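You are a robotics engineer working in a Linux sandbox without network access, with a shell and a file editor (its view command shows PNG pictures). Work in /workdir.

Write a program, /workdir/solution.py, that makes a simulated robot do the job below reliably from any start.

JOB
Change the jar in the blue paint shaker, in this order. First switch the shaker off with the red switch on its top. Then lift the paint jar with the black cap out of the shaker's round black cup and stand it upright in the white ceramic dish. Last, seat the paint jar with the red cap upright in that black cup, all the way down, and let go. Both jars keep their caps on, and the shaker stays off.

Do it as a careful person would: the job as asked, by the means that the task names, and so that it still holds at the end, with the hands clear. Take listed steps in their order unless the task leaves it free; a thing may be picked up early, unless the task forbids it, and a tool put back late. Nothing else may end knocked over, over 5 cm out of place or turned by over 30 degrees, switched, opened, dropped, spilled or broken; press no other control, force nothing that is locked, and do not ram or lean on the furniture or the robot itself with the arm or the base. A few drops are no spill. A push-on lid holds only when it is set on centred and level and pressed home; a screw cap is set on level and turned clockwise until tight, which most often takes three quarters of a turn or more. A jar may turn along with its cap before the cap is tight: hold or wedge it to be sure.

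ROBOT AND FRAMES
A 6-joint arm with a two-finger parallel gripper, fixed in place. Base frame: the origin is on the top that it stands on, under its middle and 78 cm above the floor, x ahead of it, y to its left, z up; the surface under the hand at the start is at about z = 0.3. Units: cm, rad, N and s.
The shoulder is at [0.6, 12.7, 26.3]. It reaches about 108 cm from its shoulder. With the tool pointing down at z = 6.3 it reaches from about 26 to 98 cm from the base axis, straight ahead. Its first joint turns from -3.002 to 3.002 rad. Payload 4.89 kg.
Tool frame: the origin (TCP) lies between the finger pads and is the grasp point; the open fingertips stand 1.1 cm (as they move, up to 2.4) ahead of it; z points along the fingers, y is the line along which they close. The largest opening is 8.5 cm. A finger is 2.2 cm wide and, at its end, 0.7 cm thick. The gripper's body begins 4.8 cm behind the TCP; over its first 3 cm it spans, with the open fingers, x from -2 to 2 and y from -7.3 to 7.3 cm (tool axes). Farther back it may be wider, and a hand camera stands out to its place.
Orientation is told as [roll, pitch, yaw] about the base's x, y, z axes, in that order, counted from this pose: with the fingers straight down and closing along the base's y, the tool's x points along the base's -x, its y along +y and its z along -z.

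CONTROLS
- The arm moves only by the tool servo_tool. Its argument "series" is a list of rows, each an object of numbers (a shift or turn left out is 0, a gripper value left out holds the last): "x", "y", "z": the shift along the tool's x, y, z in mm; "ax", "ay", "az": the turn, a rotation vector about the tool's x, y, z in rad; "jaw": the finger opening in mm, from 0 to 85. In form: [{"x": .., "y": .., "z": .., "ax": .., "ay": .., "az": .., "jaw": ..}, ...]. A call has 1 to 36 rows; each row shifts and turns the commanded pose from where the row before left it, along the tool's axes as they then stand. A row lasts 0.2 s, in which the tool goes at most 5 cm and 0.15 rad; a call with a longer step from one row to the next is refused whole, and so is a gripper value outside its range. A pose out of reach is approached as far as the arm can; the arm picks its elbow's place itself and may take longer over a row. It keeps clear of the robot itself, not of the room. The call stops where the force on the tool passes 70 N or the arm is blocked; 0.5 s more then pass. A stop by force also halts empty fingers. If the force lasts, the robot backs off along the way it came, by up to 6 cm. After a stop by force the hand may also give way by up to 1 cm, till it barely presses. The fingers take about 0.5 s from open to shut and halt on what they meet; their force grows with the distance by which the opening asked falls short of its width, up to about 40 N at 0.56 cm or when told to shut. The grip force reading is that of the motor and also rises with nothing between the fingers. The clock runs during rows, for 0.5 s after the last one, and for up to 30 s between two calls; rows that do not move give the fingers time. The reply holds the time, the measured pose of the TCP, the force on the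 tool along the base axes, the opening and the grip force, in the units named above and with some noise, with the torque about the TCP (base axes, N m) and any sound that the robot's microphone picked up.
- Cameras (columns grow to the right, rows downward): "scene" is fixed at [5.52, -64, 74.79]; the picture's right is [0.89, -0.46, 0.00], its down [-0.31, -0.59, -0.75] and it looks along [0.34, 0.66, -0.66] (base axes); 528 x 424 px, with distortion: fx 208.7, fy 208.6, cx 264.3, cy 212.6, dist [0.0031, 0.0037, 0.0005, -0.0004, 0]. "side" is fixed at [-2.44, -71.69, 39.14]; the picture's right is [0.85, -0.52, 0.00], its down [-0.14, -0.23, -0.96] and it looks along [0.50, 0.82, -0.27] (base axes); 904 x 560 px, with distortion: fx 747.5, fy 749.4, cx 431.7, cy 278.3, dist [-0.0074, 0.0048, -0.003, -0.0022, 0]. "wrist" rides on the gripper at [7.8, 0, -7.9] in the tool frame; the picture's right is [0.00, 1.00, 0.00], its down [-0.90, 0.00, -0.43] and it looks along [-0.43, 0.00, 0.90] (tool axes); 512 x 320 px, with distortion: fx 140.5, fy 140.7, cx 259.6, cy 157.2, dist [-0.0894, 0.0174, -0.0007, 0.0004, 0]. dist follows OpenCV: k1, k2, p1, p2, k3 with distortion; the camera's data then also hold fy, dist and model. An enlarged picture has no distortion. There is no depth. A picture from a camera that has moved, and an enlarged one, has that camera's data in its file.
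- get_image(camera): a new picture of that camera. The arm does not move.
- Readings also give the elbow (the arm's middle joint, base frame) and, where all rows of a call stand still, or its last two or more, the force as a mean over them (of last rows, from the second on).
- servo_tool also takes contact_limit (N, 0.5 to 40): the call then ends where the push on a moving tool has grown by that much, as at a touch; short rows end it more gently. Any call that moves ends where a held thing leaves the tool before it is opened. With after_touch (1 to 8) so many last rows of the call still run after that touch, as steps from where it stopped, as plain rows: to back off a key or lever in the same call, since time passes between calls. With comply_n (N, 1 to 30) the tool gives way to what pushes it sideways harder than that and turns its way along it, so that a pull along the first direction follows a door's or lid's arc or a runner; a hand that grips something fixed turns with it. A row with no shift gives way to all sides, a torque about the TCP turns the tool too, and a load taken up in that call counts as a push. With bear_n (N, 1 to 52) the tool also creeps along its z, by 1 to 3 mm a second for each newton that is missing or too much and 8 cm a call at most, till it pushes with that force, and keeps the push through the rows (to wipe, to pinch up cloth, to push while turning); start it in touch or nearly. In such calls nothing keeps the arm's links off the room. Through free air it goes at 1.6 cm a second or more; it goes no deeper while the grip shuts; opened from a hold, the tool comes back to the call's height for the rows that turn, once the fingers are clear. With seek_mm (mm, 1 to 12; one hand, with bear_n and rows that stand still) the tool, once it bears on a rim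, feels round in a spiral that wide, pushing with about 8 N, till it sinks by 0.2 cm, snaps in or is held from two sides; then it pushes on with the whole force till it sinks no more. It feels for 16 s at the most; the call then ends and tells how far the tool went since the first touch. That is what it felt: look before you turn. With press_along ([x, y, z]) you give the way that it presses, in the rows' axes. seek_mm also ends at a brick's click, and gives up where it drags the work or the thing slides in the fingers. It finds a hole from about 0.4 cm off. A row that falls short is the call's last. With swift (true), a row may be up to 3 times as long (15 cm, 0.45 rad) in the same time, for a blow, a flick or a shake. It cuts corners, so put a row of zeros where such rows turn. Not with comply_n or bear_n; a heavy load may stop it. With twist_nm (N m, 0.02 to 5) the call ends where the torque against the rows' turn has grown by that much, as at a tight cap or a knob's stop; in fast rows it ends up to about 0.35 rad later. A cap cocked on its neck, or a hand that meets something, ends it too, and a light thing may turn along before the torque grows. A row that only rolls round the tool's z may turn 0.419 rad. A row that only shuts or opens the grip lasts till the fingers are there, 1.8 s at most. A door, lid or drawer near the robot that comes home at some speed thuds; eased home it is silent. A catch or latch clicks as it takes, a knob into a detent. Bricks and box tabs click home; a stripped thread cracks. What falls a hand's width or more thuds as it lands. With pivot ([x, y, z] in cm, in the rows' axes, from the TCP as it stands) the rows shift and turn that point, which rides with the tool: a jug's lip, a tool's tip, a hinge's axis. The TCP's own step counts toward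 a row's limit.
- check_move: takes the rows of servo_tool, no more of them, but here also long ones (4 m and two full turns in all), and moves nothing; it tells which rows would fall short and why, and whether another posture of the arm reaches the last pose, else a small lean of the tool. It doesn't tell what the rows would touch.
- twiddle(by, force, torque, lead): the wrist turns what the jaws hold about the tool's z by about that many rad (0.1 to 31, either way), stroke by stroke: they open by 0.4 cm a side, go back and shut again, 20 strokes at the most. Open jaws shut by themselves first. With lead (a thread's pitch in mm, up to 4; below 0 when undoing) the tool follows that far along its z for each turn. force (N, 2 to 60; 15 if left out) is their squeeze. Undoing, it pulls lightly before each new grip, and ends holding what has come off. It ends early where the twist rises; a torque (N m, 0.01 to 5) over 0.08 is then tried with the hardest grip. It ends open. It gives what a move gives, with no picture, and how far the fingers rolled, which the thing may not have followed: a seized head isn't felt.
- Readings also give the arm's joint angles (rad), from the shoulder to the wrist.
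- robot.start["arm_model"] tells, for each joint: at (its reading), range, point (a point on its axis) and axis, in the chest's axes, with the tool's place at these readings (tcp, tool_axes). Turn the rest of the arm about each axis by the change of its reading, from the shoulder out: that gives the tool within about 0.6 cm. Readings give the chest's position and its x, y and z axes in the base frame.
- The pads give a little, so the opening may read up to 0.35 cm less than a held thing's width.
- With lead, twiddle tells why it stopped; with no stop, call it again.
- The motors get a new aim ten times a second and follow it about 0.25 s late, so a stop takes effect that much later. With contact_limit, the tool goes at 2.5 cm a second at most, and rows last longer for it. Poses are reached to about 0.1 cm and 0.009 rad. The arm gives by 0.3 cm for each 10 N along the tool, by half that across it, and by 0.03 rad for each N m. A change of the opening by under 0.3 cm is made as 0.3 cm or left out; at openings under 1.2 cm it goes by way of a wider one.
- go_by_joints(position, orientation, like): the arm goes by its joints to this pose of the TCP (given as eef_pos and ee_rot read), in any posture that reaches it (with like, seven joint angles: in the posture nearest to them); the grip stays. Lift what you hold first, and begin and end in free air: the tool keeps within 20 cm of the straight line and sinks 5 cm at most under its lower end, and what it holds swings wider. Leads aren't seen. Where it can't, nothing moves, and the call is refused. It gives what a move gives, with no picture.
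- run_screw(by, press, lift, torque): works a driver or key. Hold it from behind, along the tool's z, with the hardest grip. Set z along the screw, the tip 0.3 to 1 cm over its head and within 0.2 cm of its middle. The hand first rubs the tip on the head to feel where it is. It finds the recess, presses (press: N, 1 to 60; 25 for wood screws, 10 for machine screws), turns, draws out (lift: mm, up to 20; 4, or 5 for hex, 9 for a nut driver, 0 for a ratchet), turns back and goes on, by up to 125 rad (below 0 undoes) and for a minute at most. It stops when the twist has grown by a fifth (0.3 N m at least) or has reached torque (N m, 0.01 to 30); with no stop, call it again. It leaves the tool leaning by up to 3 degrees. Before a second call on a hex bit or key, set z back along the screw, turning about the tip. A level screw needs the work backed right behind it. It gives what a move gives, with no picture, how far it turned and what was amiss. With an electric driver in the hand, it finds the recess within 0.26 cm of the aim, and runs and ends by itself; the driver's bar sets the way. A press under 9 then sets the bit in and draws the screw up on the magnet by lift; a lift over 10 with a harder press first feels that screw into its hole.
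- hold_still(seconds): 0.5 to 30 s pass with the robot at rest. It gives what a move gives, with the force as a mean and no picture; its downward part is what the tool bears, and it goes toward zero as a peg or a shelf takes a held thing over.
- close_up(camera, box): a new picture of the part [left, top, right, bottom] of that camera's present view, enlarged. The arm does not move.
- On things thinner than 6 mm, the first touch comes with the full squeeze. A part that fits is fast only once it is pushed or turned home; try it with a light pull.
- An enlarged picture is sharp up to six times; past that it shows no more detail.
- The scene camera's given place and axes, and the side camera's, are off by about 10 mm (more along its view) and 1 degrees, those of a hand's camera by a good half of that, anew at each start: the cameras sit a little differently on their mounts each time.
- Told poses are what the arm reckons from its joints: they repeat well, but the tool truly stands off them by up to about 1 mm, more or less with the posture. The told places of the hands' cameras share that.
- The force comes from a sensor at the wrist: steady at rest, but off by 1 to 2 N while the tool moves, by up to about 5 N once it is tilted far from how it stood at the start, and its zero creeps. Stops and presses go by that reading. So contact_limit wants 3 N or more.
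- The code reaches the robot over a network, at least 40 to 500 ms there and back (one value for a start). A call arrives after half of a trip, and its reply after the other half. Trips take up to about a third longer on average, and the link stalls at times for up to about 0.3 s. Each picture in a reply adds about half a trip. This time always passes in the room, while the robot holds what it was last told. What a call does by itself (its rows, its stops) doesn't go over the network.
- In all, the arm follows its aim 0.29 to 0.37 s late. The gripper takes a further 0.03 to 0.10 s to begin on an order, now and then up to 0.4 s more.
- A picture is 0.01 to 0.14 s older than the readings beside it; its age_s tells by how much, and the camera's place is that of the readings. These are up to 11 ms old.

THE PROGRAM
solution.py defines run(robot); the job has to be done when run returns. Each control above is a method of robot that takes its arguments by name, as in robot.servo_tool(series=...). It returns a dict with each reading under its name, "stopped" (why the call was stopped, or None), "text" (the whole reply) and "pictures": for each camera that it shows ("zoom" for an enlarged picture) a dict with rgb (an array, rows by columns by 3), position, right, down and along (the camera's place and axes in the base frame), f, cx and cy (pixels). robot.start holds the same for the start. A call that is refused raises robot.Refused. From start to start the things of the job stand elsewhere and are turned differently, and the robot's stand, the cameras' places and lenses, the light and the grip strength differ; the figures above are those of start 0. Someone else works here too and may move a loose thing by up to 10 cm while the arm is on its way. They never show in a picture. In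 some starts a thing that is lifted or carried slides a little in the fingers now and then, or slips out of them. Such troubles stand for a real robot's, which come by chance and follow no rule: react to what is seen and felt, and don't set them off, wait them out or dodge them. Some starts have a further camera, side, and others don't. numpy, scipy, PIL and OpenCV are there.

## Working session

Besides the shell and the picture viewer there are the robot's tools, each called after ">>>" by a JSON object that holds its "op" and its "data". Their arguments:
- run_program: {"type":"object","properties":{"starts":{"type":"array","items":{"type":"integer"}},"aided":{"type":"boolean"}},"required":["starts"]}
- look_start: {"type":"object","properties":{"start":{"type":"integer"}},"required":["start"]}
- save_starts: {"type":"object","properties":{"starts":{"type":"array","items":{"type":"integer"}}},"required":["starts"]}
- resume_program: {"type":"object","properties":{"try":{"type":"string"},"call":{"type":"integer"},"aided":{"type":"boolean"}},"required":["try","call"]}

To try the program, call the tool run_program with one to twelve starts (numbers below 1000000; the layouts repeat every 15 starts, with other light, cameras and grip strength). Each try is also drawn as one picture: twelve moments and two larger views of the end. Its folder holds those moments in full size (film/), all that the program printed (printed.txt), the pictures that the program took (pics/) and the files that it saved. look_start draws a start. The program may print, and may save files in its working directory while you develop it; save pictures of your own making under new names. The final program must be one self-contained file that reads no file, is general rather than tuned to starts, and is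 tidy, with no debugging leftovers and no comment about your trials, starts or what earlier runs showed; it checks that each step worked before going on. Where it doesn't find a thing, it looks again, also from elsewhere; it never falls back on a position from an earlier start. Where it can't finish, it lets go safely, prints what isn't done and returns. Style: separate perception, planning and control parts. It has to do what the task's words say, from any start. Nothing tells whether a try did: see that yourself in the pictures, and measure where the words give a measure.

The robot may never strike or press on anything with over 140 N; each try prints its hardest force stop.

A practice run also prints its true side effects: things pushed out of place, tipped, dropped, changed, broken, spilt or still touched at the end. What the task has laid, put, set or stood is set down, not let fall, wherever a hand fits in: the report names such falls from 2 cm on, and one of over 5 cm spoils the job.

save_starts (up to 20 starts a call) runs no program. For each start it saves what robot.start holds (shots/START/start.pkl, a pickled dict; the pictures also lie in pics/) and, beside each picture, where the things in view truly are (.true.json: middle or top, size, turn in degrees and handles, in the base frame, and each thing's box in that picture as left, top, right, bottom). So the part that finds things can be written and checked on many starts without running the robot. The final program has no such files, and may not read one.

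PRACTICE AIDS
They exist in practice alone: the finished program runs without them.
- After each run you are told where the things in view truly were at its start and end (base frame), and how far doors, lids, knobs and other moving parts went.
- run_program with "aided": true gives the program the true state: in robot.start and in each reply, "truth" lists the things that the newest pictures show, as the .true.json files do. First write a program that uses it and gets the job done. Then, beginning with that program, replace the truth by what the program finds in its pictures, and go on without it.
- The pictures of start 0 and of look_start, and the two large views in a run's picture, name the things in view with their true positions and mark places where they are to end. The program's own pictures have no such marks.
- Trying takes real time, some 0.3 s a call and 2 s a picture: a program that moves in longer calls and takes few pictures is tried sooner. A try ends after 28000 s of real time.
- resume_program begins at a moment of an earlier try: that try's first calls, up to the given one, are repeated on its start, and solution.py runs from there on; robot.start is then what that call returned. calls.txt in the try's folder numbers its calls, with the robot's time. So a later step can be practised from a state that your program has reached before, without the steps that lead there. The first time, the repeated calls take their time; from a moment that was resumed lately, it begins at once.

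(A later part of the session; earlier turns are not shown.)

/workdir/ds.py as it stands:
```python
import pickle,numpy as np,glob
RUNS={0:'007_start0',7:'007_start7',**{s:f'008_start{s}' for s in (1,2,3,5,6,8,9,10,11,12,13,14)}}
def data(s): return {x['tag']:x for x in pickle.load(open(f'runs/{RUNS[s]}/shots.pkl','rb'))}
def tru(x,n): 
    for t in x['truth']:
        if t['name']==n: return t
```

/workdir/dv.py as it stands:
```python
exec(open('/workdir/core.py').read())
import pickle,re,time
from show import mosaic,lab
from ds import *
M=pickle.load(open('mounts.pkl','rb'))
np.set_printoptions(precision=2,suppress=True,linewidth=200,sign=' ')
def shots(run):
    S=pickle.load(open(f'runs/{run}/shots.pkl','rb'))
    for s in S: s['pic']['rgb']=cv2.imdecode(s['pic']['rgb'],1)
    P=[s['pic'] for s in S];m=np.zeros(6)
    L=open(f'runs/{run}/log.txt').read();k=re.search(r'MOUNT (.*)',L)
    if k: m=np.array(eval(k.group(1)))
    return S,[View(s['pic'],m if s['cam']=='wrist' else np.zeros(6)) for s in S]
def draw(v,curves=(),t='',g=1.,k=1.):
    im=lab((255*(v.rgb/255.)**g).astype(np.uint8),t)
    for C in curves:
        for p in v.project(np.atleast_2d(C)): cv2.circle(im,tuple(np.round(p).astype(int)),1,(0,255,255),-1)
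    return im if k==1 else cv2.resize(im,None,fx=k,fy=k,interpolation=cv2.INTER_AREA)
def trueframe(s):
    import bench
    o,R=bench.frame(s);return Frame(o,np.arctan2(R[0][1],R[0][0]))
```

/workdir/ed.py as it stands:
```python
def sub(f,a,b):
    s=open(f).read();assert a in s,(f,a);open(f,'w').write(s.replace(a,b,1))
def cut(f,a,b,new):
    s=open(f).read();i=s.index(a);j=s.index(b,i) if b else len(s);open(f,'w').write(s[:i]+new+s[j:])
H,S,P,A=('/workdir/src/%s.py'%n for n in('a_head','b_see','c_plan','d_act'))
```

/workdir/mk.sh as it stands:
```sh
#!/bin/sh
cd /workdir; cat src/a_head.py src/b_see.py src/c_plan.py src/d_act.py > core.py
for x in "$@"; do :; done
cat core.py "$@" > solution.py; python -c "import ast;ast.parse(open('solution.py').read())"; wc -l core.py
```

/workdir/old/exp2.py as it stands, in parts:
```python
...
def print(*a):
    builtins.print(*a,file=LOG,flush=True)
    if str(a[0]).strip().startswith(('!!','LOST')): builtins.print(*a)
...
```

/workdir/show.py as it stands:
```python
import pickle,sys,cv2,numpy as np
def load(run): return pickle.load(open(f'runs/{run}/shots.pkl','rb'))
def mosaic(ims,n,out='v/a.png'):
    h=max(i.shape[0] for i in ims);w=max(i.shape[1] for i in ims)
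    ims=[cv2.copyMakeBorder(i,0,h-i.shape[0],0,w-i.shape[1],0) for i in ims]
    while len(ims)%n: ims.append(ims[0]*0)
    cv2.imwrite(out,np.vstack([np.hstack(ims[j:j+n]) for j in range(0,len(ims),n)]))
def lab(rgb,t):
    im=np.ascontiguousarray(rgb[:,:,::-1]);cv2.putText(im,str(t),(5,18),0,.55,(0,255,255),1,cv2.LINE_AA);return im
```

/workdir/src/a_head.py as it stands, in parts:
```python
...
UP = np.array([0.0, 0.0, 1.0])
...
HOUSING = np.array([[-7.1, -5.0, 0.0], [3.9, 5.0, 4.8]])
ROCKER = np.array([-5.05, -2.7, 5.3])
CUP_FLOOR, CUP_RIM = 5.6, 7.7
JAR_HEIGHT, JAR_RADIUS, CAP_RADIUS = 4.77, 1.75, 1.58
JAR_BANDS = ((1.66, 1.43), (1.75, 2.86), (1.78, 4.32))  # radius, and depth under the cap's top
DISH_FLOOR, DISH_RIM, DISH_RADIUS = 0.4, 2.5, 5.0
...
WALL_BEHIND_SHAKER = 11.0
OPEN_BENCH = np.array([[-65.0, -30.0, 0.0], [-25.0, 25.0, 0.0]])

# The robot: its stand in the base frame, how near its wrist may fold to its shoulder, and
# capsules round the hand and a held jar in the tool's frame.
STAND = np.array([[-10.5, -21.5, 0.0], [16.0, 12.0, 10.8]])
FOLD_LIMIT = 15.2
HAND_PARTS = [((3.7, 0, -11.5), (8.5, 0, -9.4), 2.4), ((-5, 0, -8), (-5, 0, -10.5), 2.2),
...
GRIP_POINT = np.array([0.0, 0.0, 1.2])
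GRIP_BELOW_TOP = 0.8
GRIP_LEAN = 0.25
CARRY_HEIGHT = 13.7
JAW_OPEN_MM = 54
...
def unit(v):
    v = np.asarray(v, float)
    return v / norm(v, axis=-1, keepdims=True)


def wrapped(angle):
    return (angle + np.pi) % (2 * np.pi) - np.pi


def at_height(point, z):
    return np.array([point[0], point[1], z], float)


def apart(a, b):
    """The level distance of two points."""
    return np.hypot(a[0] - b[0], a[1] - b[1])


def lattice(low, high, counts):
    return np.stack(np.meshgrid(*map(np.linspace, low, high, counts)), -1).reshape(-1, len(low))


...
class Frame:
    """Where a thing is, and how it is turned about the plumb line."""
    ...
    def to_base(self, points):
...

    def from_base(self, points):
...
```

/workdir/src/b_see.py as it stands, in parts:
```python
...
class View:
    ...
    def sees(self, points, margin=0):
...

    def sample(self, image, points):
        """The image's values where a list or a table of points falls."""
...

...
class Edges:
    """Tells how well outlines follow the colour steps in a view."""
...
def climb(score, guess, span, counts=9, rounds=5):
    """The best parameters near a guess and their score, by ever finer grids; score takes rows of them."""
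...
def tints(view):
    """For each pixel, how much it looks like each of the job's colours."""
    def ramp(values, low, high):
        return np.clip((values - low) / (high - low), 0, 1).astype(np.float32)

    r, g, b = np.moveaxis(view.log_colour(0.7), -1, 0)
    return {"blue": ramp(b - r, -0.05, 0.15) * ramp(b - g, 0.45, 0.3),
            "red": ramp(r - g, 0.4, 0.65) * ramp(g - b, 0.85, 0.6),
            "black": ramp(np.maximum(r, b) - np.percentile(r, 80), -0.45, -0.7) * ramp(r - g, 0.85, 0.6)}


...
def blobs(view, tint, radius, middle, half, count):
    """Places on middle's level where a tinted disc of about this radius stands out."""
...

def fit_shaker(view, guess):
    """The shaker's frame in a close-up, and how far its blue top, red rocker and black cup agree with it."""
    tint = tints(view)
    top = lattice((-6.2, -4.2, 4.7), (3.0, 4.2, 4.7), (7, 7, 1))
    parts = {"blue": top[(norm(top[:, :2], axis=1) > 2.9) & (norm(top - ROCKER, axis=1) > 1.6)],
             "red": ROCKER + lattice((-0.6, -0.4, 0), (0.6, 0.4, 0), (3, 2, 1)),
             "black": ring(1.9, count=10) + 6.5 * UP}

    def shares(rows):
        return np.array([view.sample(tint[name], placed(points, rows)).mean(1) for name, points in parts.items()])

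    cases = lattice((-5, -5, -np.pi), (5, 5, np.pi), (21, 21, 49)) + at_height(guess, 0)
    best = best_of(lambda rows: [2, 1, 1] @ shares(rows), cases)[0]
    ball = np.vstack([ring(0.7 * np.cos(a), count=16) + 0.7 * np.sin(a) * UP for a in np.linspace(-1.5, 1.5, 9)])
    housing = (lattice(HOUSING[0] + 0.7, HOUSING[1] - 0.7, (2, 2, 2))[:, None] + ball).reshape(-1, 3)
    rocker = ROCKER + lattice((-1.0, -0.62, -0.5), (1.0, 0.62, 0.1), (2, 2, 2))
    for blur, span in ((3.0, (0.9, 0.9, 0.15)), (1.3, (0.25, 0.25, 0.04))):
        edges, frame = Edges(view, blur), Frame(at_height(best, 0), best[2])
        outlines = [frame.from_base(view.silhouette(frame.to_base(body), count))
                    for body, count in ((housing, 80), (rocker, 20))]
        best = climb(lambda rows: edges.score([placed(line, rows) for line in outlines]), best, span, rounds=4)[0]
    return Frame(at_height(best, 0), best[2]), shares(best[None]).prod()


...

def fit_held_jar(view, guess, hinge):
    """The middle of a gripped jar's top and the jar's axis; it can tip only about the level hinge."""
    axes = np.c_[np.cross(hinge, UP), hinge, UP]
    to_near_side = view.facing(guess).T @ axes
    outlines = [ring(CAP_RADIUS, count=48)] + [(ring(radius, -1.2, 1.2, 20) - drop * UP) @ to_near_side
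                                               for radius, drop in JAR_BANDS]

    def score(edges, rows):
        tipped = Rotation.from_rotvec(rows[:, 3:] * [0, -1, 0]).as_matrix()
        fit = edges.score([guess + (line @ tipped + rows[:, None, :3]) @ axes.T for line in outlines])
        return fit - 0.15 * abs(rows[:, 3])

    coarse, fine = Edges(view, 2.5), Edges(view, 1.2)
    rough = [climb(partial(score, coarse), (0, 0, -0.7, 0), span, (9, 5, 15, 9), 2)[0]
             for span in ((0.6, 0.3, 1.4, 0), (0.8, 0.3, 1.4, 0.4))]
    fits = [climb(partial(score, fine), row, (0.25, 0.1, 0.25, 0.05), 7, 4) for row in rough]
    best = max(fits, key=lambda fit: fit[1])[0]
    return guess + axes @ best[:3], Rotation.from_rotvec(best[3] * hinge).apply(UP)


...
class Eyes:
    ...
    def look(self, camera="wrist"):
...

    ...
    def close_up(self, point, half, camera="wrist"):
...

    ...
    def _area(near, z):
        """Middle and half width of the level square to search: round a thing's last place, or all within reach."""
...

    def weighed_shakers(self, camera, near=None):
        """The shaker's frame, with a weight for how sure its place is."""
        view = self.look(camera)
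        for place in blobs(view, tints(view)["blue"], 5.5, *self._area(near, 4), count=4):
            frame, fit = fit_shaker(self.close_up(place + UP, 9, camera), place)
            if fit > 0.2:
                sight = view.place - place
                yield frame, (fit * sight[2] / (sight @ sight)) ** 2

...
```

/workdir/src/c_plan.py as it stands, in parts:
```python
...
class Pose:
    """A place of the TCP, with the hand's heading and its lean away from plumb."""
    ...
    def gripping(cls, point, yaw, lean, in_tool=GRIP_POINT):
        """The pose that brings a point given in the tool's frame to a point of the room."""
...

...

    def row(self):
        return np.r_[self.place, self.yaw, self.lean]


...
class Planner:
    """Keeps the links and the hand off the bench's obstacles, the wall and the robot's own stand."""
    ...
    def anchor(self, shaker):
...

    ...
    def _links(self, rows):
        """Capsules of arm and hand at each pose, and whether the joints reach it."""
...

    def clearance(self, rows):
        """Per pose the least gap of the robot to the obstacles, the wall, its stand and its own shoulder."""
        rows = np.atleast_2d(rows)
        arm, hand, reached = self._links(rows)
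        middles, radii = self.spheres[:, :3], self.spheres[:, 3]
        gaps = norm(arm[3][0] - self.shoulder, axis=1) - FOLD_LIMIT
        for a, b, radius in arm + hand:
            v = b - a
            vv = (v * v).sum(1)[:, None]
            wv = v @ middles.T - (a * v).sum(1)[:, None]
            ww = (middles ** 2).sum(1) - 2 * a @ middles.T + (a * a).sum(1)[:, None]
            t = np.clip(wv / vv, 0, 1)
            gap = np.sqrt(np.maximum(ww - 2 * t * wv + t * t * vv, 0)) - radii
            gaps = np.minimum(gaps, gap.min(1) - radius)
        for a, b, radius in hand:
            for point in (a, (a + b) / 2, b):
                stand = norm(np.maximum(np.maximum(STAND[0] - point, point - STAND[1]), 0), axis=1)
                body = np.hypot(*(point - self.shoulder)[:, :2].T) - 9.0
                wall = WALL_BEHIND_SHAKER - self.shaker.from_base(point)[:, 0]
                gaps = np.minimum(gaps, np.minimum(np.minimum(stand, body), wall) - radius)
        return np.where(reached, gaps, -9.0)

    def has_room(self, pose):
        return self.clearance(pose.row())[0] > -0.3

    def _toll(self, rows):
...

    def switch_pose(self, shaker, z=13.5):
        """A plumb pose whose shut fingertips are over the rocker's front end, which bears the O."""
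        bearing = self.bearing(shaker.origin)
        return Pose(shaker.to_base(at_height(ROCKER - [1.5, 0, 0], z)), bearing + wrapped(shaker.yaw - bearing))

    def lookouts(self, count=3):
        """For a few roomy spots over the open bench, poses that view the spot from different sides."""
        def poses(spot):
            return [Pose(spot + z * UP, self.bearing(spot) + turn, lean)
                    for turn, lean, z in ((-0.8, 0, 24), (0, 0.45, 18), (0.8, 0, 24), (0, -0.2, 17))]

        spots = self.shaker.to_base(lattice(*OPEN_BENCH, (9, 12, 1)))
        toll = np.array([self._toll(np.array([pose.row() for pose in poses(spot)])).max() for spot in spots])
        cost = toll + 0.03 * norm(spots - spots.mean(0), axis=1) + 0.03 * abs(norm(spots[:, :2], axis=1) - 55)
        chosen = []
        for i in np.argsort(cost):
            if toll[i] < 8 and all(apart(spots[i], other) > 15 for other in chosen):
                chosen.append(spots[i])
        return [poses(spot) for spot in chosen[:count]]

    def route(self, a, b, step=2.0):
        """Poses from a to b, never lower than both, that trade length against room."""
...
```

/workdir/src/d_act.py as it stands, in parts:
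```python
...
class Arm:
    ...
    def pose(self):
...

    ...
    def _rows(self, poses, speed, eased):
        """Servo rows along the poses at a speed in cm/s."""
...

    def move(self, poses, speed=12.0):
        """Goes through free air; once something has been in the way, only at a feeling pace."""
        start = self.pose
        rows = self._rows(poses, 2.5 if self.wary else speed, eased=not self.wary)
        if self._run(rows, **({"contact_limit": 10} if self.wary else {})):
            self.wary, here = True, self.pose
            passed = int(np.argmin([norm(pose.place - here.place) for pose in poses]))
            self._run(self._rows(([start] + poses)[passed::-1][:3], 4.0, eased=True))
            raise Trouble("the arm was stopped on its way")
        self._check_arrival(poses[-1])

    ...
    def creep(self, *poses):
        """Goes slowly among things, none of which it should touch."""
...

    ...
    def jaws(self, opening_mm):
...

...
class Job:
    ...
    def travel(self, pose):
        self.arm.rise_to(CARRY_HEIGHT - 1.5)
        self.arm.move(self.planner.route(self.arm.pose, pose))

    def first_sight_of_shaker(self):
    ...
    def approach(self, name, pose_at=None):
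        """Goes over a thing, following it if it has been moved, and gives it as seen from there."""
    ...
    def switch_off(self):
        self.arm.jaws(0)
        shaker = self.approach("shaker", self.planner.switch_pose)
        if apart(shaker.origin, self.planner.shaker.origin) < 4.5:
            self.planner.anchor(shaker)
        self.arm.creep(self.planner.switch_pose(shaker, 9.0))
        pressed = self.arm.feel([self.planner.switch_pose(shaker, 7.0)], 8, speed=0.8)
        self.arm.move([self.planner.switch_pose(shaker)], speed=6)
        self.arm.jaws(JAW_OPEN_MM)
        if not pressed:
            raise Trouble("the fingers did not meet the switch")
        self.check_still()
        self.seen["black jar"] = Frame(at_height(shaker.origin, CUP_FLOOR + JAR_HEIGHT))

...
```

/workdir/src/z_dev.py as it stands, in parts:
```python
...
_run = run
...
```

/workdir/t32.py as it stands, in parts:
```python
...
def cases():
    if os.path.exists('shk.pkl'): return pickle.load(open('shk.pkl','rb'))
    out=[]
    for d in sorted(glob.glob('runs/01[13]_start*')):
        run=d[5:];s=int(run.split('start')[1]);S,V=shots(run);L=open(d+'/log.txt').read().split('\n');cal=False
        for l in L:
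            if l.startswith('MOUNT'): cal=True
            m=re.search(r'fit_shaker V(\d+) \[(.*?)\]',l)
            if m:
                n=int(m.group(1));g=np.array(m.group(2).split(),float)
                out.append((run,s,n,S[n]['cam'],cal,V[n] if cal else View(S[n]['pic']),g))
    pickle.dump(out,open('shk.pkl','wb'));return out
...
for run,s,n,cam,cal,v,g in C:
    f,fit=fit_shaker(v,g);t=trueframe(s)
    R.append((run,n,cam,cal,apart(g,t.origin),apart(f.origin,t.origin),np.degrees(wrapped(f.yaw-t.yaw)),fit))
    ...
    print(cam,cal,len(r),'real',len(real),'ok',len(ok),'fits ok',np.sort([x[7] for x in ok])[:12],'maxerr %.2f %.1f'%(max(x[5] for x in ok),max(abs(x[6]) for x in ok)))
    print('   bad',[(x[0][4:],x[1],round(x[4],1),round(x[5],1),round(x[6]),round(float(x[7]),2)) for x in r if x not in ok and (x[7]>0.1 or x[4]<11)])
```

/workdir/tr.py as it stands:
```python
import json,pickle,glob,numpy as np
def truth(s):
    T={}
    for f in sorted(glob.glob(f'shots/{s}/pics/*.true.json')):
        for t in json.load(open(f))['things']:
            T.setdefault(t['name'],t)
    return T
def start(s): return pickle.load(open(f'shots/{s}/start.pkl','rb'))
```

View /workdir/v/a.png

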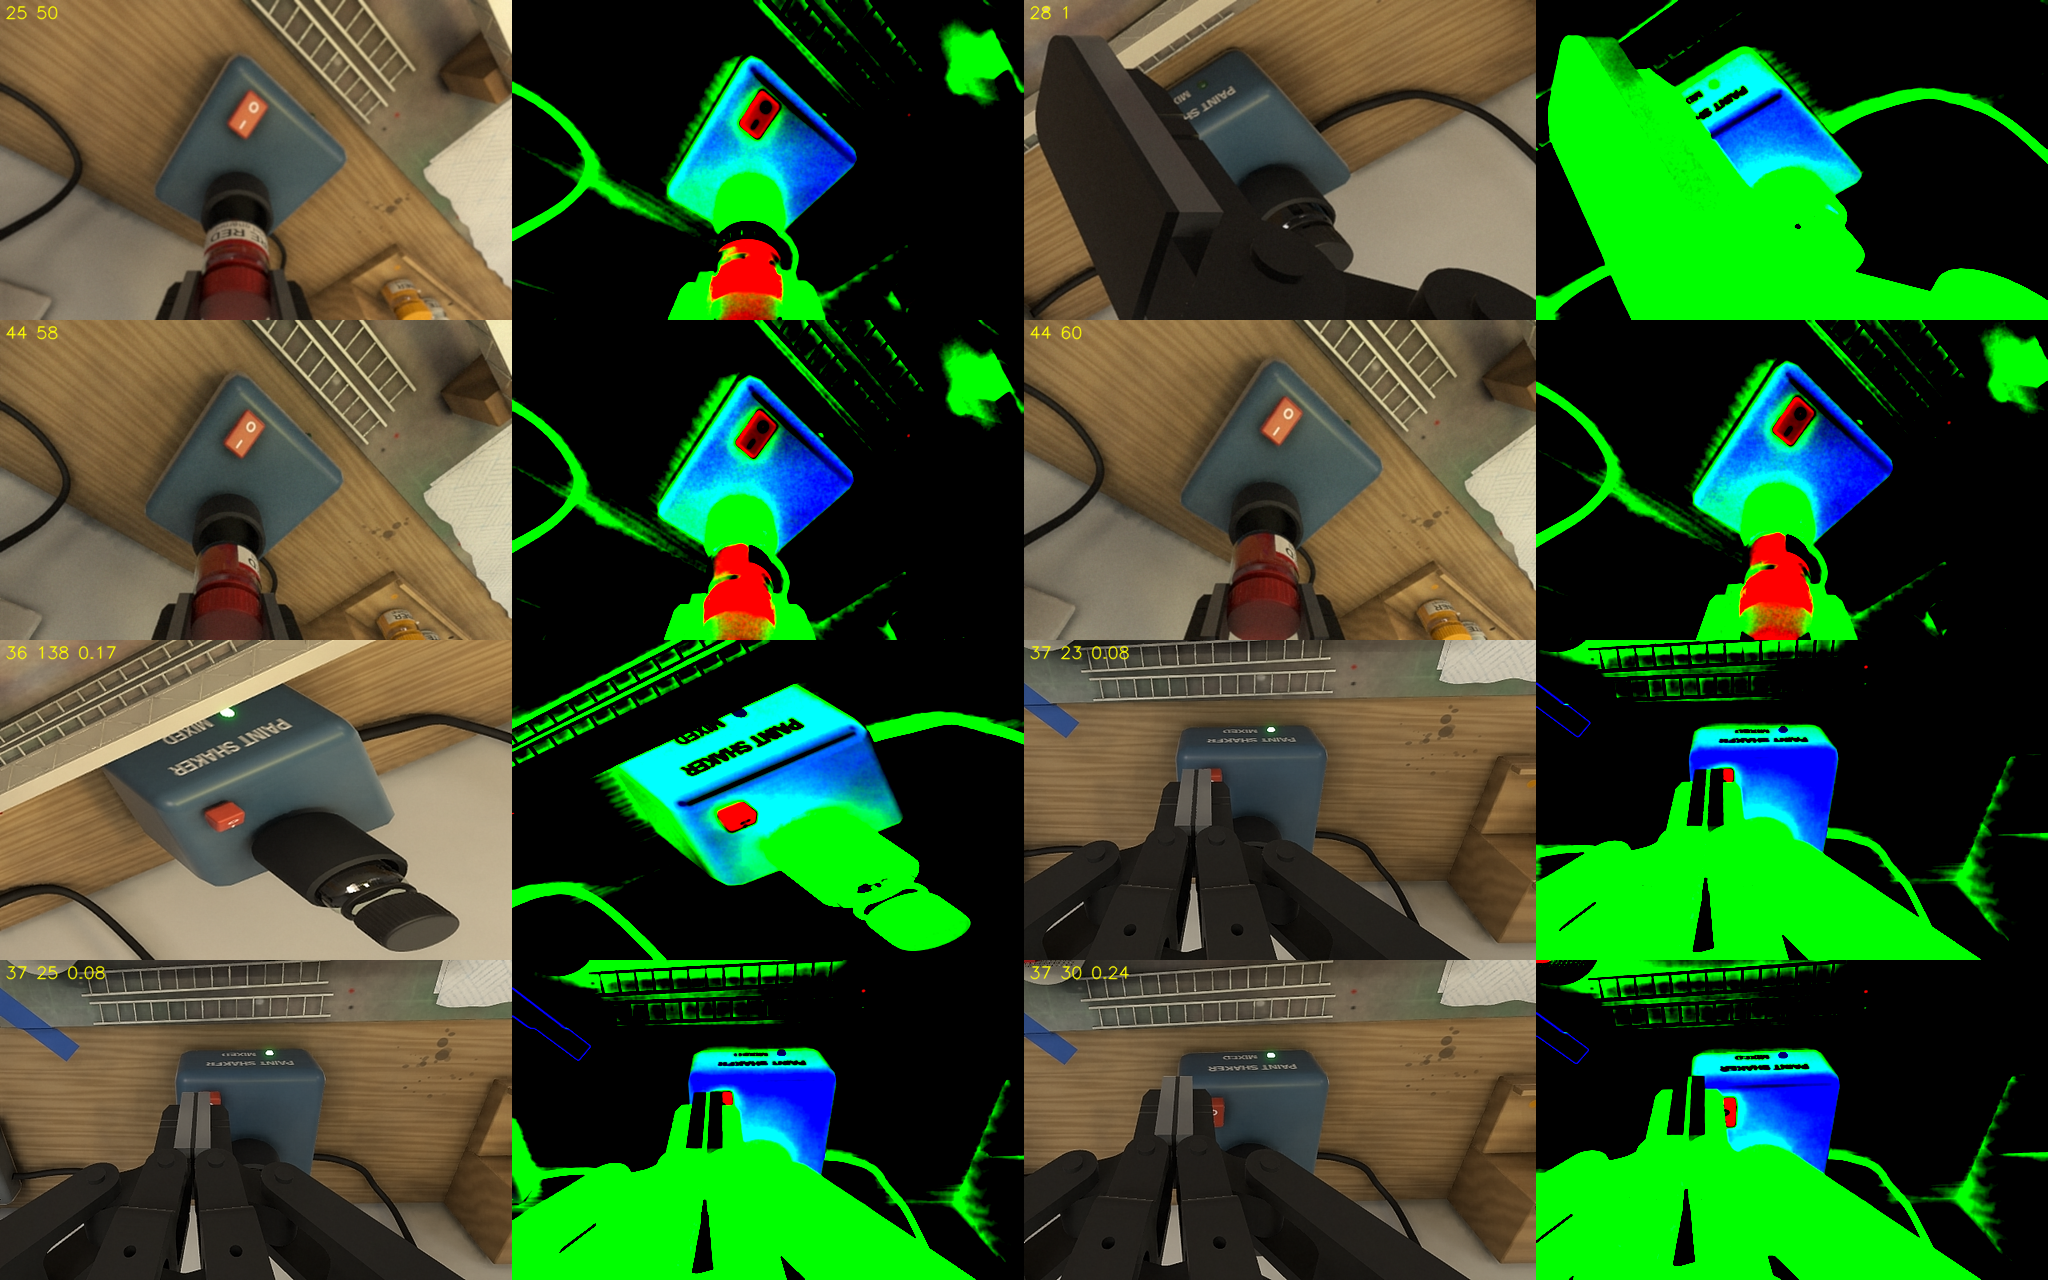

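```bash
cd /workdir && cat > e1.py <<'E'
from ed import *
sub(S,'''            "red": ramp(r - g, 0.4, 0.65) * ramp(g - b, 0.85, 0.6),
''','''            "red": ramp(r - g, 0.4, 0.65) * ramp(g - b, 0.85, 0.6),
            "reddish": ramp(r - g, 0.27, 0.45) * ramp(g - b, 0.85, 0.6),
''')
sub(S,'''def fit_shaker(view, guess):
    """The shaker's frame in a close-up, and how far its blue top, red rocker and black cup agree with it."""
    tint = tints(view)
''','''def fit_shaker(view, guess, yaws):
    """The shaker's frame in a close-up, and how far its blue top, red rocker and black cup agree with it."""
    tint = tints(view)
    tint["black"] *= 1 - tint["blue"]
''')
sub(S,'''             "red": ROCKER +''','''             "reddish": ROCKER +''')
sub(S,'''lattice((-5, -5, -np.pi), (5, 5, np.pi), (21, 21, 49))''','''lattice((-5, -5, yaws[0]), (5, 5, yaws[1]), (21, 21, 49))''')
sub(S,'''        view = self.look(camera)
        for place in blobs(view, tints(view)["blue"], 5.5, *self._area(near, 4), count=4):
            frame, fit = fit_shaker(self.close_up(place + UP, 9, camera), place)
''','''        view = self.look(camera)
        yaws = (-np.pi, np.pi) if near is None else (near.yaw - 1, near.yaw + 1)
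        for place in blobs(view, tints(view)["blue"], 5.5, *self._area(near, 4), count=4):
            frame, fit = fit_shaker(self.close_up(place + UP, 9, camera), place, yaws)
''')
E
python e1.py; ./mk.sh src/z_dev.py; sed -i "s/shk.pkl'): return pickle.load(open('shk.pkl'/shk.pkl'): return pickle.load(open('shk_s.pkl'/; s/f,fit=fit_shaker(v,g);/f,fit=fit_shaker(v,g,(-np.pi,np.pi));/; s/round(x\[4\],1),round(x\[5\],1)/float(round(x[4],1)),float(round(x[5],1))/" t32.py; time python t32.py
```

```text
1074 core.py
328
wrist True 121 real 121 ok 120 fits ok [ 0.    0.    0.    0.    0.    0.01  0.07  0.08  0.08  0.08  0.09  0.16] maxerr 2.74 4.8
   bad [('start28', 86, 5.7, 6.2, -90, 0.0)]
wrist False 27 real 23 ok 22 fits ok [ 0.    0.35  0.58  0.6   0.63  0.71  0.74  0.78  0.79  0.79  0.8   0.81] maxerr 2.27 4.0
   bad [('start28', 1, 3.9, 1.6, -14, 0.0)]
scene False 22 real 22 ok 20 fits ok [ 0.53  0.57  0.58  0.64  0.65  0.65  0.69  0.71  0.72  0.73  0.75  0.77] maxerr 4.10 2.2
   bad [('start19', 3, 2.0, 5.2, -1, 0.22), ('start30', 5, 4.5, 6.3, -2, 0.39)]
side False 24 real 24 ok 18 fits ok [ 0.32  0.41  0.42  0.5   0.54  0.55  0.62  0.66  0.69  0.71  0.71  0.71] maxerr 3.84 3.7
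   bad [('start15', 5, 2.0, 6.5, -1, 0.27), ('start16', 7, 6.9, 8.7, 179, 0.01), ('start18', 5, 7.9, 8.6, -115, 0.0), ('start28', 8, 5.4, 7.9, 172, 0.07), ('start30', 7, 10.8, 13.0, -157, 0.06), ('start39', 5, 5.4, 7.0, -179, 0.12)]
real	1m6.900s
user	1m1.006s
sys	0m7.945s
```

```bash
cd /workdir && cat > e2.py <<'E'
from ed import *
sub(P,'''    def clearance(self, rows):
        """Per pose the least gap of the robot to the obstacles, the wall, its stand and its own shoulder."""
        rows = np.atleast_2d(rows)
        arm, hand, reached = self._links(rows)
        middles, radii = self.spheres[:, :3], self.spheres[:, 3]
''','''    def clearance(self, rows, slack=0.0):
        """Per pose the least gap of the robot to the obstacles (shrunk by slack), the wall, its stand and itself."""
        rows = np.atleast_2d(rows)
        arm, hand, reached = self._links(rows)
        middles, radii = self.spheres[:, :3], self.spheres[:, 3] - slack
''')
sub(P,'''        return self.clearance(pose.row())[0] > -0.3
''','''        return self.clearance(pose.row(), slack=2.5)[0] > -0.3

    def is_tight(self, poses):
        return self.clearance([pose.row() for pose in poses]).min() < 0
''')
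cut(P,'    def switch_pose(','    def lookouts(','''    def _plumb_pose(self, shaker, place):
        bearing = self.bearing(shaker.origin)
        return Pose(shaker.to_base(place), bearing + wrapped(shaker.yaw - bearing))

    def switch_view(self, shaker):
        """A pose beside the shaker from which the wrist camera sees all of its top."""
        return self._plumb_pose(shaker, (-1.5, -6.5, 15.5))

    def switch_pose(self, shaker, z=14.0):
        """A plumb pose whose shut fingertips are over the rocker's front end, which bears the O."""
        return self._plumb_pose(shaker, at_height(ROCKER - [1.5, 0, 0], z))

''')
sub(A,'''    def move(self, poses, speed=12.0):
        """Goes through free air; once something has been in the way, only at a feeling pace."""
        start = self.pose
        rows = self._rows(poses, 2.5 if self.wary else speed, eased=not self.wary)
        if self._run(rows, **({"contact_limit": 10} if self.wary else {})):
''','''    def move(self, poses, speed=12.0, tight=False):
        """Goes through free air; at a feeling pace where room is tight, or once something has been in the way."""
        start, wary = self.pose, self.wary or tight
        rows = self._rows(poses, 2.5 if wary else speed, eased=not wary)
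        if self._run(rows, **({"contact_limit": 10} if wary else {})):
''')
sub(A,'''        self.arm.move(self.planner.route(self.arm.pose, pose))
''','''        route = self.planner.route(self.arm.pose, pose)
        self.arm.move(route, tight=self.planner.is_tight(route))
''')
sub(A,'''        self.arm.jaws(0)
        shaker = self.approach("shaker", self.planner.switch_pose)
        if apart(shaker.origin, self.planner.shaker.origin) < 4.5:
            self.planner.anchor(shaker)
        self.arm.creep(self.planner.switch_pose(shaker, 9.0))
''','''        shaker = self.approach("shaker", self.planner.switch_view)
        if apart(shaker.origin, self.planner.shaker.origin) < 6.5:
            self.planner.anchor(shaker)
        self.arm.jaws(0)
        self.arm.creep(self.planner.switch_pose(shaker), self.planner.switch_pose(shaker, 9.0))
''')
E
python e2.py; ./mk.sh src/z_dev.py; cat > t34.py <<'E'
from dv import *
from tr import start
rng=np.random.default_rng(0)
for s in (0,7,2):
    st=start(s);t=trueframe(s);T=Planner(st,t);print(s,'true view',T.clearance(T.switch_view(t).row()),'switch',T.clearance(T.switch_pose(t).row()),T.clearance(T.switch_pose(t,7).row()))
    out=[]
    for k in range(300):
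        f=Frame(t.origin+np.r_[rng.uniform(-3,3,2),0],t.yaw+rng.uniform(-.07,.07));Pn=Planner(st,f);p=Pn.switch_view(f)
        out.append((Pn.clearance(p.row())[0],T.clearance(p.row())[0],Pn.has_room(p)))
    out=np.array(out);print('  model min %.1f true min %.1f'%(out[:,0].min(),out[:,1].min()),'room',out[:,2].mean(),np.percentile(out[:,1],[1,5,25]))
E
python t34.py
```

```text
1085 core.py
0 true view [ 2.09] switch [ 0.95] [ 2.09]
  model min -1.5 true min 0.7 room 1.0 [ 0.97  1.05  1.5 ]
7 true view [ 3.69] switch [ 4.05] [ 4.99]
  model min -0.1 true min 1.2 room 1.0 [ 1.64  2.3   2.97]
2 true view [ 5.3] switch [ 10.22] [ 10.35]
  model min 4.6 true min 2.1 room 1.0 [ 2.27  2.5   3.66]
```

```bash
cd /workdir && python -c "
from tr import *
m=start(0)['arm_model'];print(m['range']);print(m['at'])
"; grep -n "TROUBLE\|fit_cap.*-> \[" runs/013_start41/log.txt | cut -c1-150 | tail -32
```

```text
[[-2.96706, 2.96706], [-1.65806, 1.95477], [0.0, 0.0], [0.03491, 2.86234], [-1.15192, 4.76475], [-2.96706, 2.96706], [-3.05433, 3.05433]]
[0.40352, 0.02426, 0.0, 1.74899, 1.77308, 1.5708, 0.40352]
40:    fit_cap V17 red [ 53.56 -16.     4.77] 2 0 -> [ 53.6  -15.86   5.47]
74:    fit_cap V23 black [75.81 23.37 10.37] 1 1.2 -> [75.71 22.96 10.64]
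76:    fit_cap V24 black [75.71 22.96 10.64] 1 1.2 -> [75.67 23.   10.54]
78:    fit_cap V25 black [75.67 23.   10.54] 1 1.2 -> [75.55 22.99 10.47]
118:    fit_cap V33 black [ 24.63 -22.86   5.17] 1 1.2 -> [ 25.02 -22.74   5.4 ]
128:    fit_cap V34 red [ 53.6  -15.86   5.47] 1 1.2 -> [ 53.56 -15.59   5.36]
130:    fit_cap V35 red [ 53.56 -15.59   5.36] 1 1.2 -> [ 53.52 -15.58   5.28]
132:    fit_cap V36 red [ 53.52 -15.58   5.28] 1 1.2 -> [ 53.49 -15.59   5.2 ]
143:!! TROUBLE the jar slipped out of the fingers
334:!! TROUBLE the red jar is not to be seen
418:    fit_cap V242 red [ 55.31 -14.69   4.77] 2 0 -> [ 55.21 -13.81   3.93]
424:    fit_cap V243 red [ 55.21 -13.81   3.93] 1 1.2 -> [ 55.7  -12.78   2.15]
427:!! TROUBLE the red cap is not under the hand
619:!! TROUBLE the red jar is not to be seen
630:    fit_cap V391 red [ 55.7  -12.78   2.15] 1 1.2 -> [ 55.31 -12.88   3.06]
632:    fit_cap V392 red [ 55.31 -12.88   3.06] 1 1.2 -> [ 54.24 -11.9    3.42]
635:!! TROUBLE the red cap is not between the fingers
```

```bash
cd /workdir && cp -r src src_013 && cat > e3.py <<'E'
from ed import *
sub(H,'''OPEN_BENCH = np.array([[-65.0, -30.0, 0.0], [-25.0, 25.0, 0.0]])
''','''OPEN_BENCH = np.array([[-65.0, -30.0, 0.0], [-25.0, 25.0, 0.0]])
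LOW_BOXES = np.array([[[-120.0, -120.0, -3.0], [20.0, 120.0, 0.5]],  # the top itself
                      [[-46.1, -5.6, 0.0], [-35.9, 40.0, 7.7]],  # the model truck
                      [[-19.0, -15.5, 0.0], [-13.0, 22.0, 6.5]],  # its boom
                      HOUSING])
''')
sub(H,'''GRIP_LEAN = 0.25
''','''GRIP_LEAN, RIGHTING_LEAN = 0.25, -1.1
''')
sub(H,'''def lattice(''','''def box_gap(points, box):
    return norm(np.maximum(np.maximum(box[0] - points, points - box[1]), 0), axis=-1)


def lattice(''')
open(H,'a').write('''

class Lying(Frame):
    """A jar on its side: the frame is at the middle of its cap, with x toward its foot."""
''')
sub(P,'''                stand = norm(np.maximum(np.maximum(STAND[0] - point, point - STAND[1]), 0), axis=1)
''','')
sub(P,'''np.minimum(np.minimum(stand, body), wall) - radius)''','''np.min([box_gap(point, STAND), body, wall], axis=0) - radius)''')
sub(P,'''    def has_room(''','''    def low_clearance(self, rows):
        """The same, but also of the wrist and the hand's body to the low things on the bench."""
        arm, hand, _ = self._links(rows)
        gaps = [box_gap(self.shaker.from_base(np.linspace(a, b, 5)), box).min(0) - radius
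                for a, b, radius in arm[3:] + hand[:4] for box in LOW_BOXES]
        return np.min(gaps + [self.clearance(rows)], axis=0)

    def has_room(''')
sub(P,'''    def _plumb_pose(''','''    def _roomiest(self, poses, costs):
        gaps = self.low_clearance(np.array([pose.row() for pose in poses]))
        return poses[np.argmin(10 * np.exp(-gaps / 0.7) + costs)]

    def lying_grip(self, jar):
        """The pose that takes a lying jar's cap, headed toward its foot and leaning that way where there is room."""
        bearing = self.bearing(jar.origin)
        choices = lattice((-0.4, 0), (0.4, 0.36), (9, 4))
        poses = [Pose.gripping(jar.origin, bearing + wrapped(jar.yaw + off - bearing), lean) for off, lean in choices]
        return self._roomiest(poses, 100 * choices[:, 0] ** 2 - 8 * choices[:, 1])

    def righting_pose(self, floor, grip_lean):
        """The pose that stands a jar, taken lying at that lean, on the rim of its foot, to drop upright at floor."""
        tilt, length = np.pi / 2 - grip_lean + RIGHTING_LEAN, JAR_HEIGHT - CAP_HEIGHT / 2
        grip = (-length * np.sin(tilt) - JAR_RADIUS * (1 - np.cos(tilt)), 0,
                length * np.cos(tilt) + JAR_RADIUS * np.sin(tilt))
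        turns = np.radians(np.arange(-120, 121, 10))
        poses = [Pose.gripping(Frame(floor, yaw).to_base(grip), yaw, RIGHTING_LEAN)
                 for yaw in self.bearing(floor) + turns]
        return self._roomiest(poses, turns ** 2)

    def _plumb_pose(''')
sub(H,'''JAR_HEIGHT, JAR_RADIUS, CAP_RADIUS = 4.77, 1.75, 1.58
''','''JAR_HEIGHT, JAR_RADIUS, CAP_HEIGHT, CAP_RADIUS = 4.77, 1.75, 1.2, 1.58
''')
sub(P,'''    def row(self):''','''    def carrying(self):
        """The same pose at carrying height."""
        return Pose.gripping(at_height(self.place + self.axes @ GRIP_POINT, CARRY_HEIGHT), self.yaw, self.lean)

    def row(self):''')
E
python e3.py; ./mk.sh src/z_dev.py; cat > t35.py <<'E'
from dv import *
from tr import start
for s in (0,7,2):
    st=start(s);t=trueframe(s);T=Planner(st,t)
    for sp in ((-43,-12,.3),(-60,-4,.4),(-75,-20,.4),(-75,0,.4),(-73,11,.4),(-65,-27,.4)):
        f=t.to_base(sp);p=T.righting_pose(f,0.0);r=p.row()[None]
        print(s,sp,'heading-shaker %.0f turn %.2f'%(np.degrees(wrapped(p.yaw-t.yaw)),p.yaw-T.bearing(f)),T.low_clearance(r),T.clearance(p.carrying().row()))
    for sp in ((-43,-9,2),(-30,-8,2),(-10,-8,2),(-52,0,2)):
        o=[]
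        for y in np.arange(0,360,30):
            j=Lying(t.to_base(sp),t.yaw+np.radians(y));p=T.lying_grip(j);o.append('%.1f/%.2f/%.1f'%(wrapped(p.yaw-j.yaw),p.lean,T.low_clearance(p.row()[None])[0]))
        print('  ',sp,*o)
E
python t35.py
```

```text
1128 core.py
0 (-43, -12, 0.3) heading-shaker -63 turn 0.00 [ 1.83] [ 9.5]
0 (-60, -4, 0.4) heading-shaker -81 turn 0.00 [ 1.93] [ 13.28]
0 (-75, -20, 0.4) heading-shaker -100 turn 0.00 [ 1.93] [ 14.46]
0 (-75, 0, 0.4) heading-shaker -106 turn 0.00 [ 1.93] [ 4.26]
0 (-73, 11, 0.4) heading-shaker -138 turn -0.52 [-1.6] [ 0.59]
0 (-65, -27, 0.4) heading-shaker -89 turn 0.00 [ 1.93] [ 13.51]
   (-43, -9, 2) 0.4/0.36/-1.0 0.2/0.36/0.2 -0.0/0.36/1.7 -0.2/0.12/1.0 0.2/0.36/-0.4 -0.3/0.36/-0.5 0.0/0.00/-1.2 0.4/0.00/-0.7 0.1/0.00/0.1 -0.0/0.00/0.2 -0.3/0.00/0.2 0.0/0.00/-1.2
   (-30, -8, 2) 0.0/0.12/2.0 0.0/0.00/1.2 0.2/0.36/0.8 -0.1/0.36/2.0 0.4/0.24/2.1 0.0/0.24/1.7 0.0/0.12/2.8 0.0/0.24/1.7 -0.1/0.36/0.9 0.1/0.00/1.0 -0.0/0.12/1.5 -0.0/0.00/2.5
   (-10, -8, 2) 0.0/0.00/0.8 -0.1/0.00/0.2 0.0/0.12/-0.0 0.0/0.12/-0.0 -0.2/0.12/-0.0 0.2/0.36/1.3 0.0/0.36/1.3 -0.1/0.36/1.2 0.0/0.12/-0.0 0.0/0.12/-0.0 0.0/0.12/-0.0 0.1/0.00/0.2
   (-52, 0, 2) 0.0/0.36/4.3 -0.0/0.36/3.2 -0.1/0.36/0.9 -0.4/0.00/-0.7 0.2/0.00/0.0 0.0/0.00/1.2 0.0/0.00/2.4 0.0/0.00/1.2 -0.2/0.00/0.0 0.4/0.24/-0.3 0.1/0.24/0.5 0.0/0.24/2.5
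7 (-43, -12, 0.3) heading-shaker -60 turn 0.00 [ 1.83] [ 9.2]
7 (-60, -4, 0.4) heading-shaker -80 turn 0.00 [ 1.93] [ 10.8]
7 (-75, -20, 0.4) heading-shaker -101 turn 0.00 [ 1.93] [ 16.54]
7 (-75, 0, 0.4) heading-shaker -148 turn -0.70 [ 1.93] [ 3.02]
7 (-73, 11, 0.4) heading-shaker -43 turn 1.22 [-2.01] [ 0.53]
7 (-65, -27, 0.4) heading-shaker -89 turn 0.00 [ 1.93] [ 14.95]
   (-43, -9, 2) 0.4/0.36/-1.0 0.2/0.36/0.2 0.0/0.36/1.7 -0.2/0.12/1.0 0.2/0.36/-0.4 -0.3/0.36/-0.5 0.0/0.00/-1.2 0.4/0.00/-0.7 0.1/0.00/0.1 0.0/0.00/0.2 -0.3/0.00/0.2 0.0/0.00/-1.2
   (-30, -8, 2) 0.0/0.12/2.0 0.0/0.00/1.2 0.2/0.36/0.8 -0.1/0.36/2.0 0.4/0.00/1.8 0.0/0.24/1.7 0.0/0.12/2.8 0.0/0.24/1.7 -0.1/0.36/0.9 0.1/0.00/1.0 0.0/0.12/1.5 0.0/0.00/2.5
   (-10, -8, 2) 0.0/0.00/0.8 -0.1/0.00/0.2 0.0/0.12/-0.0 -0.0/0.12/-0.0 -0.2/0.12/-0.0 0.2/0.36/1.3 0.0/0.36/1.3 -0.1/0.36/1.2 0.0/0.12/-0.0 -0.0/0.12/-0.0 0.0/0.12/-0.0 0.1/0.00/0.2
   (-52, 0, 2) 0.0/0.12/1.5 -0.0/0.36/3.2 -0.1/0.36/0.9 -0.4/0.00/-0.7 0.2/0.00/0.0 0.0/0.00/1.2 0.0/0.00/2.4 0.0/0.00/1.2 -0.2/0.00/0.0 0.3/0.12/-0.7 0.2/0.00/0.0 0.0/0.00/1.2
2 (-43, -12, 0.3) heading-shaker -37 turn -1.40 [ 1.83] [ 7.97]
2 (-60, -4, 0.4) heading-shaker 73 turn 0.00 [ 1.93] [ 16.49]
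2 (-75, -20, 0.4) heading-shaker 146 turn 0.70 [ 1.93] [ 2.98]
2 (-75, 0, 0.4) heading-shaker 98 turn 0.00 [ 1.93] [ 20.29]
2 (-73, 11, 0.4) heading-shaker 94 turn 0.00 [ 1.93] [ 20.33]
2 (-65, -27, 0.4) heading-shaker 113 turn 0.87 [-2.02] [-2.02]
   (-43, -9, 2) 0.4/0.36/-1.0 0.2/0.36/0.2 0.0/0.36/1.7 0.0/0.36/2.6 -0.1/0.36/1.3 -0.4/0.36/0.0 -0.0/0.00/-1.2 0.4/0.00/-0.7 0.1/0.00/0.1 0.0/0.00/0.2 -0.3/0.00/0.2 0.0/0.00/-1.2
   (-30, -8, 2) 0.0/0.12/2.0 0.0/0.00/1.2 0.2/0.36/0.8 -0.1/0.36/2.0 -0.0/0.36/1.7 0.0/0.24/1.7 -0.1/0.12/2.8 0.3/0.36/1.5 -0.1/0.36/0.9 0.1/0.00/1.0 0.0/0.12/1.5 0.0/0.00/2.5
   (-10, -8, 2) 0.0/0.00/0.8 -0.1/0.00/0.2 0.0/0.12/-0.0 0.0/0.12/-0.0 0.0/0.12/-0.0 0.1/0.36/1.3 -0.2/0.36/1.3 0.2/0.36/0.0 0.0/0.12/-0.0 0.0/0.12/-0.0 0.0/0.12/-0.0 0.1/0.00/0.2
   (-52, 0, 2) 0.0/0.36/4.3 0.0/0.36/3.2 -0.1/0.36/0.9 -0.4/0.36/-0.1 0.2/0.00/0.0 0.0/0.00/1.2 0.0/0.00/2.4 -0.2/0.12/1.4 0.2/0.00/-0.8 0.4/0.36/-0.1 0.1/0.36/0.9 0.0/0.36/3.2
```

```bash
cd /workdir && cat > e4.py <<'E'
from ed import *
sub(P,"100 * choices[:, 0] ** 2","400 * choices[:, 0] ** 2")
sub(S,'''def fit_held_jar(''','''def lying_skin(view, rows, spots):
    """For each row (x, y, z, yaw) of a lying jar, its points at (length, radius, turn from facing the camera)."""
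    along = np.c_[np.cos(rows[:, 3]), np.sin(rows[:, 3]), 0 * rows[:, 3]]
    across = unit(np.cross(along, view.place - rows[:, :3]))
    length, radius, turn = np.broadcast_arrays(*spots)
    local = np.c_[length - CAP_HEIGHT / 2, radius * np.sin(turn), radius * np.cos(turn)]
    return rows[:, None, :3] + local @ np.stack([along, across, np.cross(across, along)], axis=1)


def fit_lying_jar(view, colour, guess, aside):
    """A jar on its side whose middle is within aside of the guess, or None."""
    arc, tint = np.linspace(-1.3, 1.3, 14), tints(view)[colour]
    sides = [(np.linspace(*span), radius, side) for side in (-np.pi / 2, np.pi / 2)
             for span, radius in (((0.1, 1.1, 5), CAP_RADIUS), ((2.0, 4.5, 10), JAR_RADIUS))]
    cap = tuple(lattice((0.25, CAP_RADIUS, -1), (0.95, CAP_RADIUS, 1), (2, 1, 7)).T)

    def parts(edges, rows):
        cap_shows = (np.exp(-1j * rows[:, 3]) * ((view.place - rows[:, :3]) @ [1, 1j, 0])).real < 0
        ends = [np.where(shows[:, None, None], *(lying_skin(view, rows, (length, radius, arc + back)) for back in (np.pi, 0)))
                for length, radius, shows in ((0, CAP_RADIUS, cap_shows), (JAR_HEIGHT, 1.65, ~cap_shows))]
        lines = [lying_skin(view, rows, spots) for spots in sides + [(CAP_HEIGHT, CAP_RADIUS, arc)]]
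        return np.array([edges.score(ends + lines), view.sample(tint, lying_skin(view, rows, cap)).mean(1)])

    def score(edges, rows):
        return [1, 0.3] @ parts(edges, rows)

    coarse, fine = Edges(view, 3.0), Edges(view, 1.2)
    fits = []
    for yaw in np.arange(8) * np.pi / 4:
        start = np.r_[Frame(guess, yaw).to_base([(CAP_HEIGHT - JAR_HEIGHT) / 2, 0, 0]), yaw]
        rough = climb(partial(score, coarse), start, (aside, aside, 0, 0.33), (15, 15, 1, 5), 2)[0]
        fits.append(climb(partial(score, fine), rough, (0.15, 0.15, 0, 0.08), 5, 3))
    best = max(fits, key=lambda fit: fit[1])[0]
    return Lying(best[:3], best[3]), parts(fine, best[None])[:, 0], sorted(f[1] for f in fits)[-4:]


def fit_held_jar(''')
E
python e4.py; ./mk.sh src/z_dev.py; cat > t36.py <<'E'
from dv import *
S,V=shots('013_start41')
jar=np.array([54.9,-12.3,2.1]);cap=np.array([53.4,-11.1,2.1]);yaw=np.arctan2(*(jar-cap)[1::-1])
ims=[];rng=np.random.default_rng(1)
for n in range(39,len(S)):
    v=V[n]
    px=v.focal[1]/norm(v.place-jar)
    if v.sees(jar,50) and px>14 and len(ims)<24 and (n<70 or n>230 and S[n]['cam']=='wrist'):
        t0=time.time();f,p,al=fit_lying_jar(v,'red',jar+np.r_[rng.uniform(-1,1,2),0]-[0,0,.1],2.0)
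        print(n,S[n]['cam'],'%.0f'%px,f.origin-cap,'%.0f'%np.degrees(wrapped(f.yaw-yaw)),p,np.array(al),'%.1f'%(time.time()-t0))
        r=np.r_[f.origin,f.yaw][None];a=np.linspace(-1.57,1.57,14)
        c=[lying_skin(v,r,s)[0] for s in ((0,1.58,a),(1.2,1.58,a),(4.77,1.65,a),(np.linspace(2,4.5,8),1.75,1.57),(np.linspace(2,4.5,8),1.75,-1.57))]
        ims.append(cv2.resize(draw(v,c,t=str(n)),(512,320)))
mosaic(ims[:12],4)
E
python t36.py
```

```text
1164 core.py
39 wrist 22 [-0.02 -0.06 -0.1 ] 1 [ 0.67  1.  ] [ 0.74  0.76  0.96  0.97] 0.4
41 wrist 14 [-0.01 -0.04 -0.1 ] 0 [ 0.7  1. ] [ 0.79  0.83  1.    1.  ] 0.3
45 wrist 22 [-0.02 -0.05 -0.1 ] 1 [ 0.67  1.  ] [ 0.75  0.76  0.96  0.97] 0.4
48 wrist 14 [-0.02 -0.04 -0.1 ] 0 [ 0.7  1. ] [ 0.78  0.8   1.    1.  ] 0.4
52 scene 15 [ 0.98 -0.89 -0.1 ] 2 [ 0.64  1.  ] [ 0.86  0.89  0.92  0.94] 0.4
53 scene 14 [ 0.69 -1.18 -0.1 ] -1 [ 0.62  1.  ] [ 0.85  0.89  0.89  0.92] 0.4
55 scene 15 [ 0.92 -0.93 -0.1 ] 3 [ 0.63  1.  ] [ 0.85  0.89  0.92  0.93] 0.3
56 scene 14 [ 0.99 -0.87 -0.1 ] 2 [ 0.64  1.  ] [ 0.85  0.89  0.92  0.94] 0.4
59 side 45 [ 0.1  -0.24 -0.1 ] 0 [ 0.67  1.  ] [ 0.75  0.83  0.96  0.97] 0.4
61 side 49 [ 0.1  -0.23 -0.1 ] 1 [ 0.66  1.  ] [ 0.76  0.83  0.95  0.96] 0.4
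63 side 37 [ 0.08 -0.2  -0.1 ] 0 [ 0.68  1.  ] [ 0.81  0.86  0.97  0.98] 0.4
64 side 44 [ 0.11 -0.22 -0.1 ] 0 [ 0.54  1.  ] [ 0.68  0.73  0.78  0.84] 0.4
67 scene 15 [ 0.94 -0.91 -0.1 ] 3 [ 0.64  1.  ] [ 0.85  0.88  0.92  0.94] 0.3
68 scene 15 [ 0.96 -0.91 -0.1 ] 2 [ 0.64  1.  ] [ 0.84  0.89  0.91  0.94] 0.3
243 wrist 30 [ 0.06  0.01 -0.1 ] 1 [ 0.55  1.  ] [ 0.71  0.75  0.84  0.85] 0.3
244 wrist 34 [ 0.15 -0.01 -0.1 ] 3 [ 0.57  1.  ] [ 0.73  0.74  0.87  0.87] 0.4
245 wrist 33 [ 0.09  0.07 -0.1 ] 0 [ 0.62  1.  ] [ 0.68  0.74  0.75  0.92] 0.3
247 wrist 24 [ 0.07  0.06 -0.1 ] 1 [ 0.64  1.  ] [ 0.72  0.76  0.94  0.94] 0.4
250 wrist 15 [-0.01  0.03 -0.1 ] 3 [ 0.66  1.  ] [ 0.78  0.83  0.96  0.96] 0.3
252 wrist 15 [-0.01  0.02 -0.1 ] 3 [ 0.66  1.  ] [ 0.78  0.84  0.96  0.96] 0.3
254 wrist 24 [ 0.06  0.05 -0.1 ] 1 [ 0.64  1.  ] [ 0.72  0.78  0.94  0.94] 0.4
257 wrist 15 [-0.    0.03 -0.1 ] 3 [ 0.66  1.  ] [ 0.78  0.86  0.96  0.96] 0.3
258 wrist 15 [ 0.    0.02 -0.1 ] 3 [ 0.66  1.  ] [ 0.77  0.87  0.96  0.96] 0.4
290 wrist 17 [ 0.14 -0.   -0.1 ] 3 [ 0.64  1.  ] [ 0.77  0.77  0.93  0.94] 0.4
```

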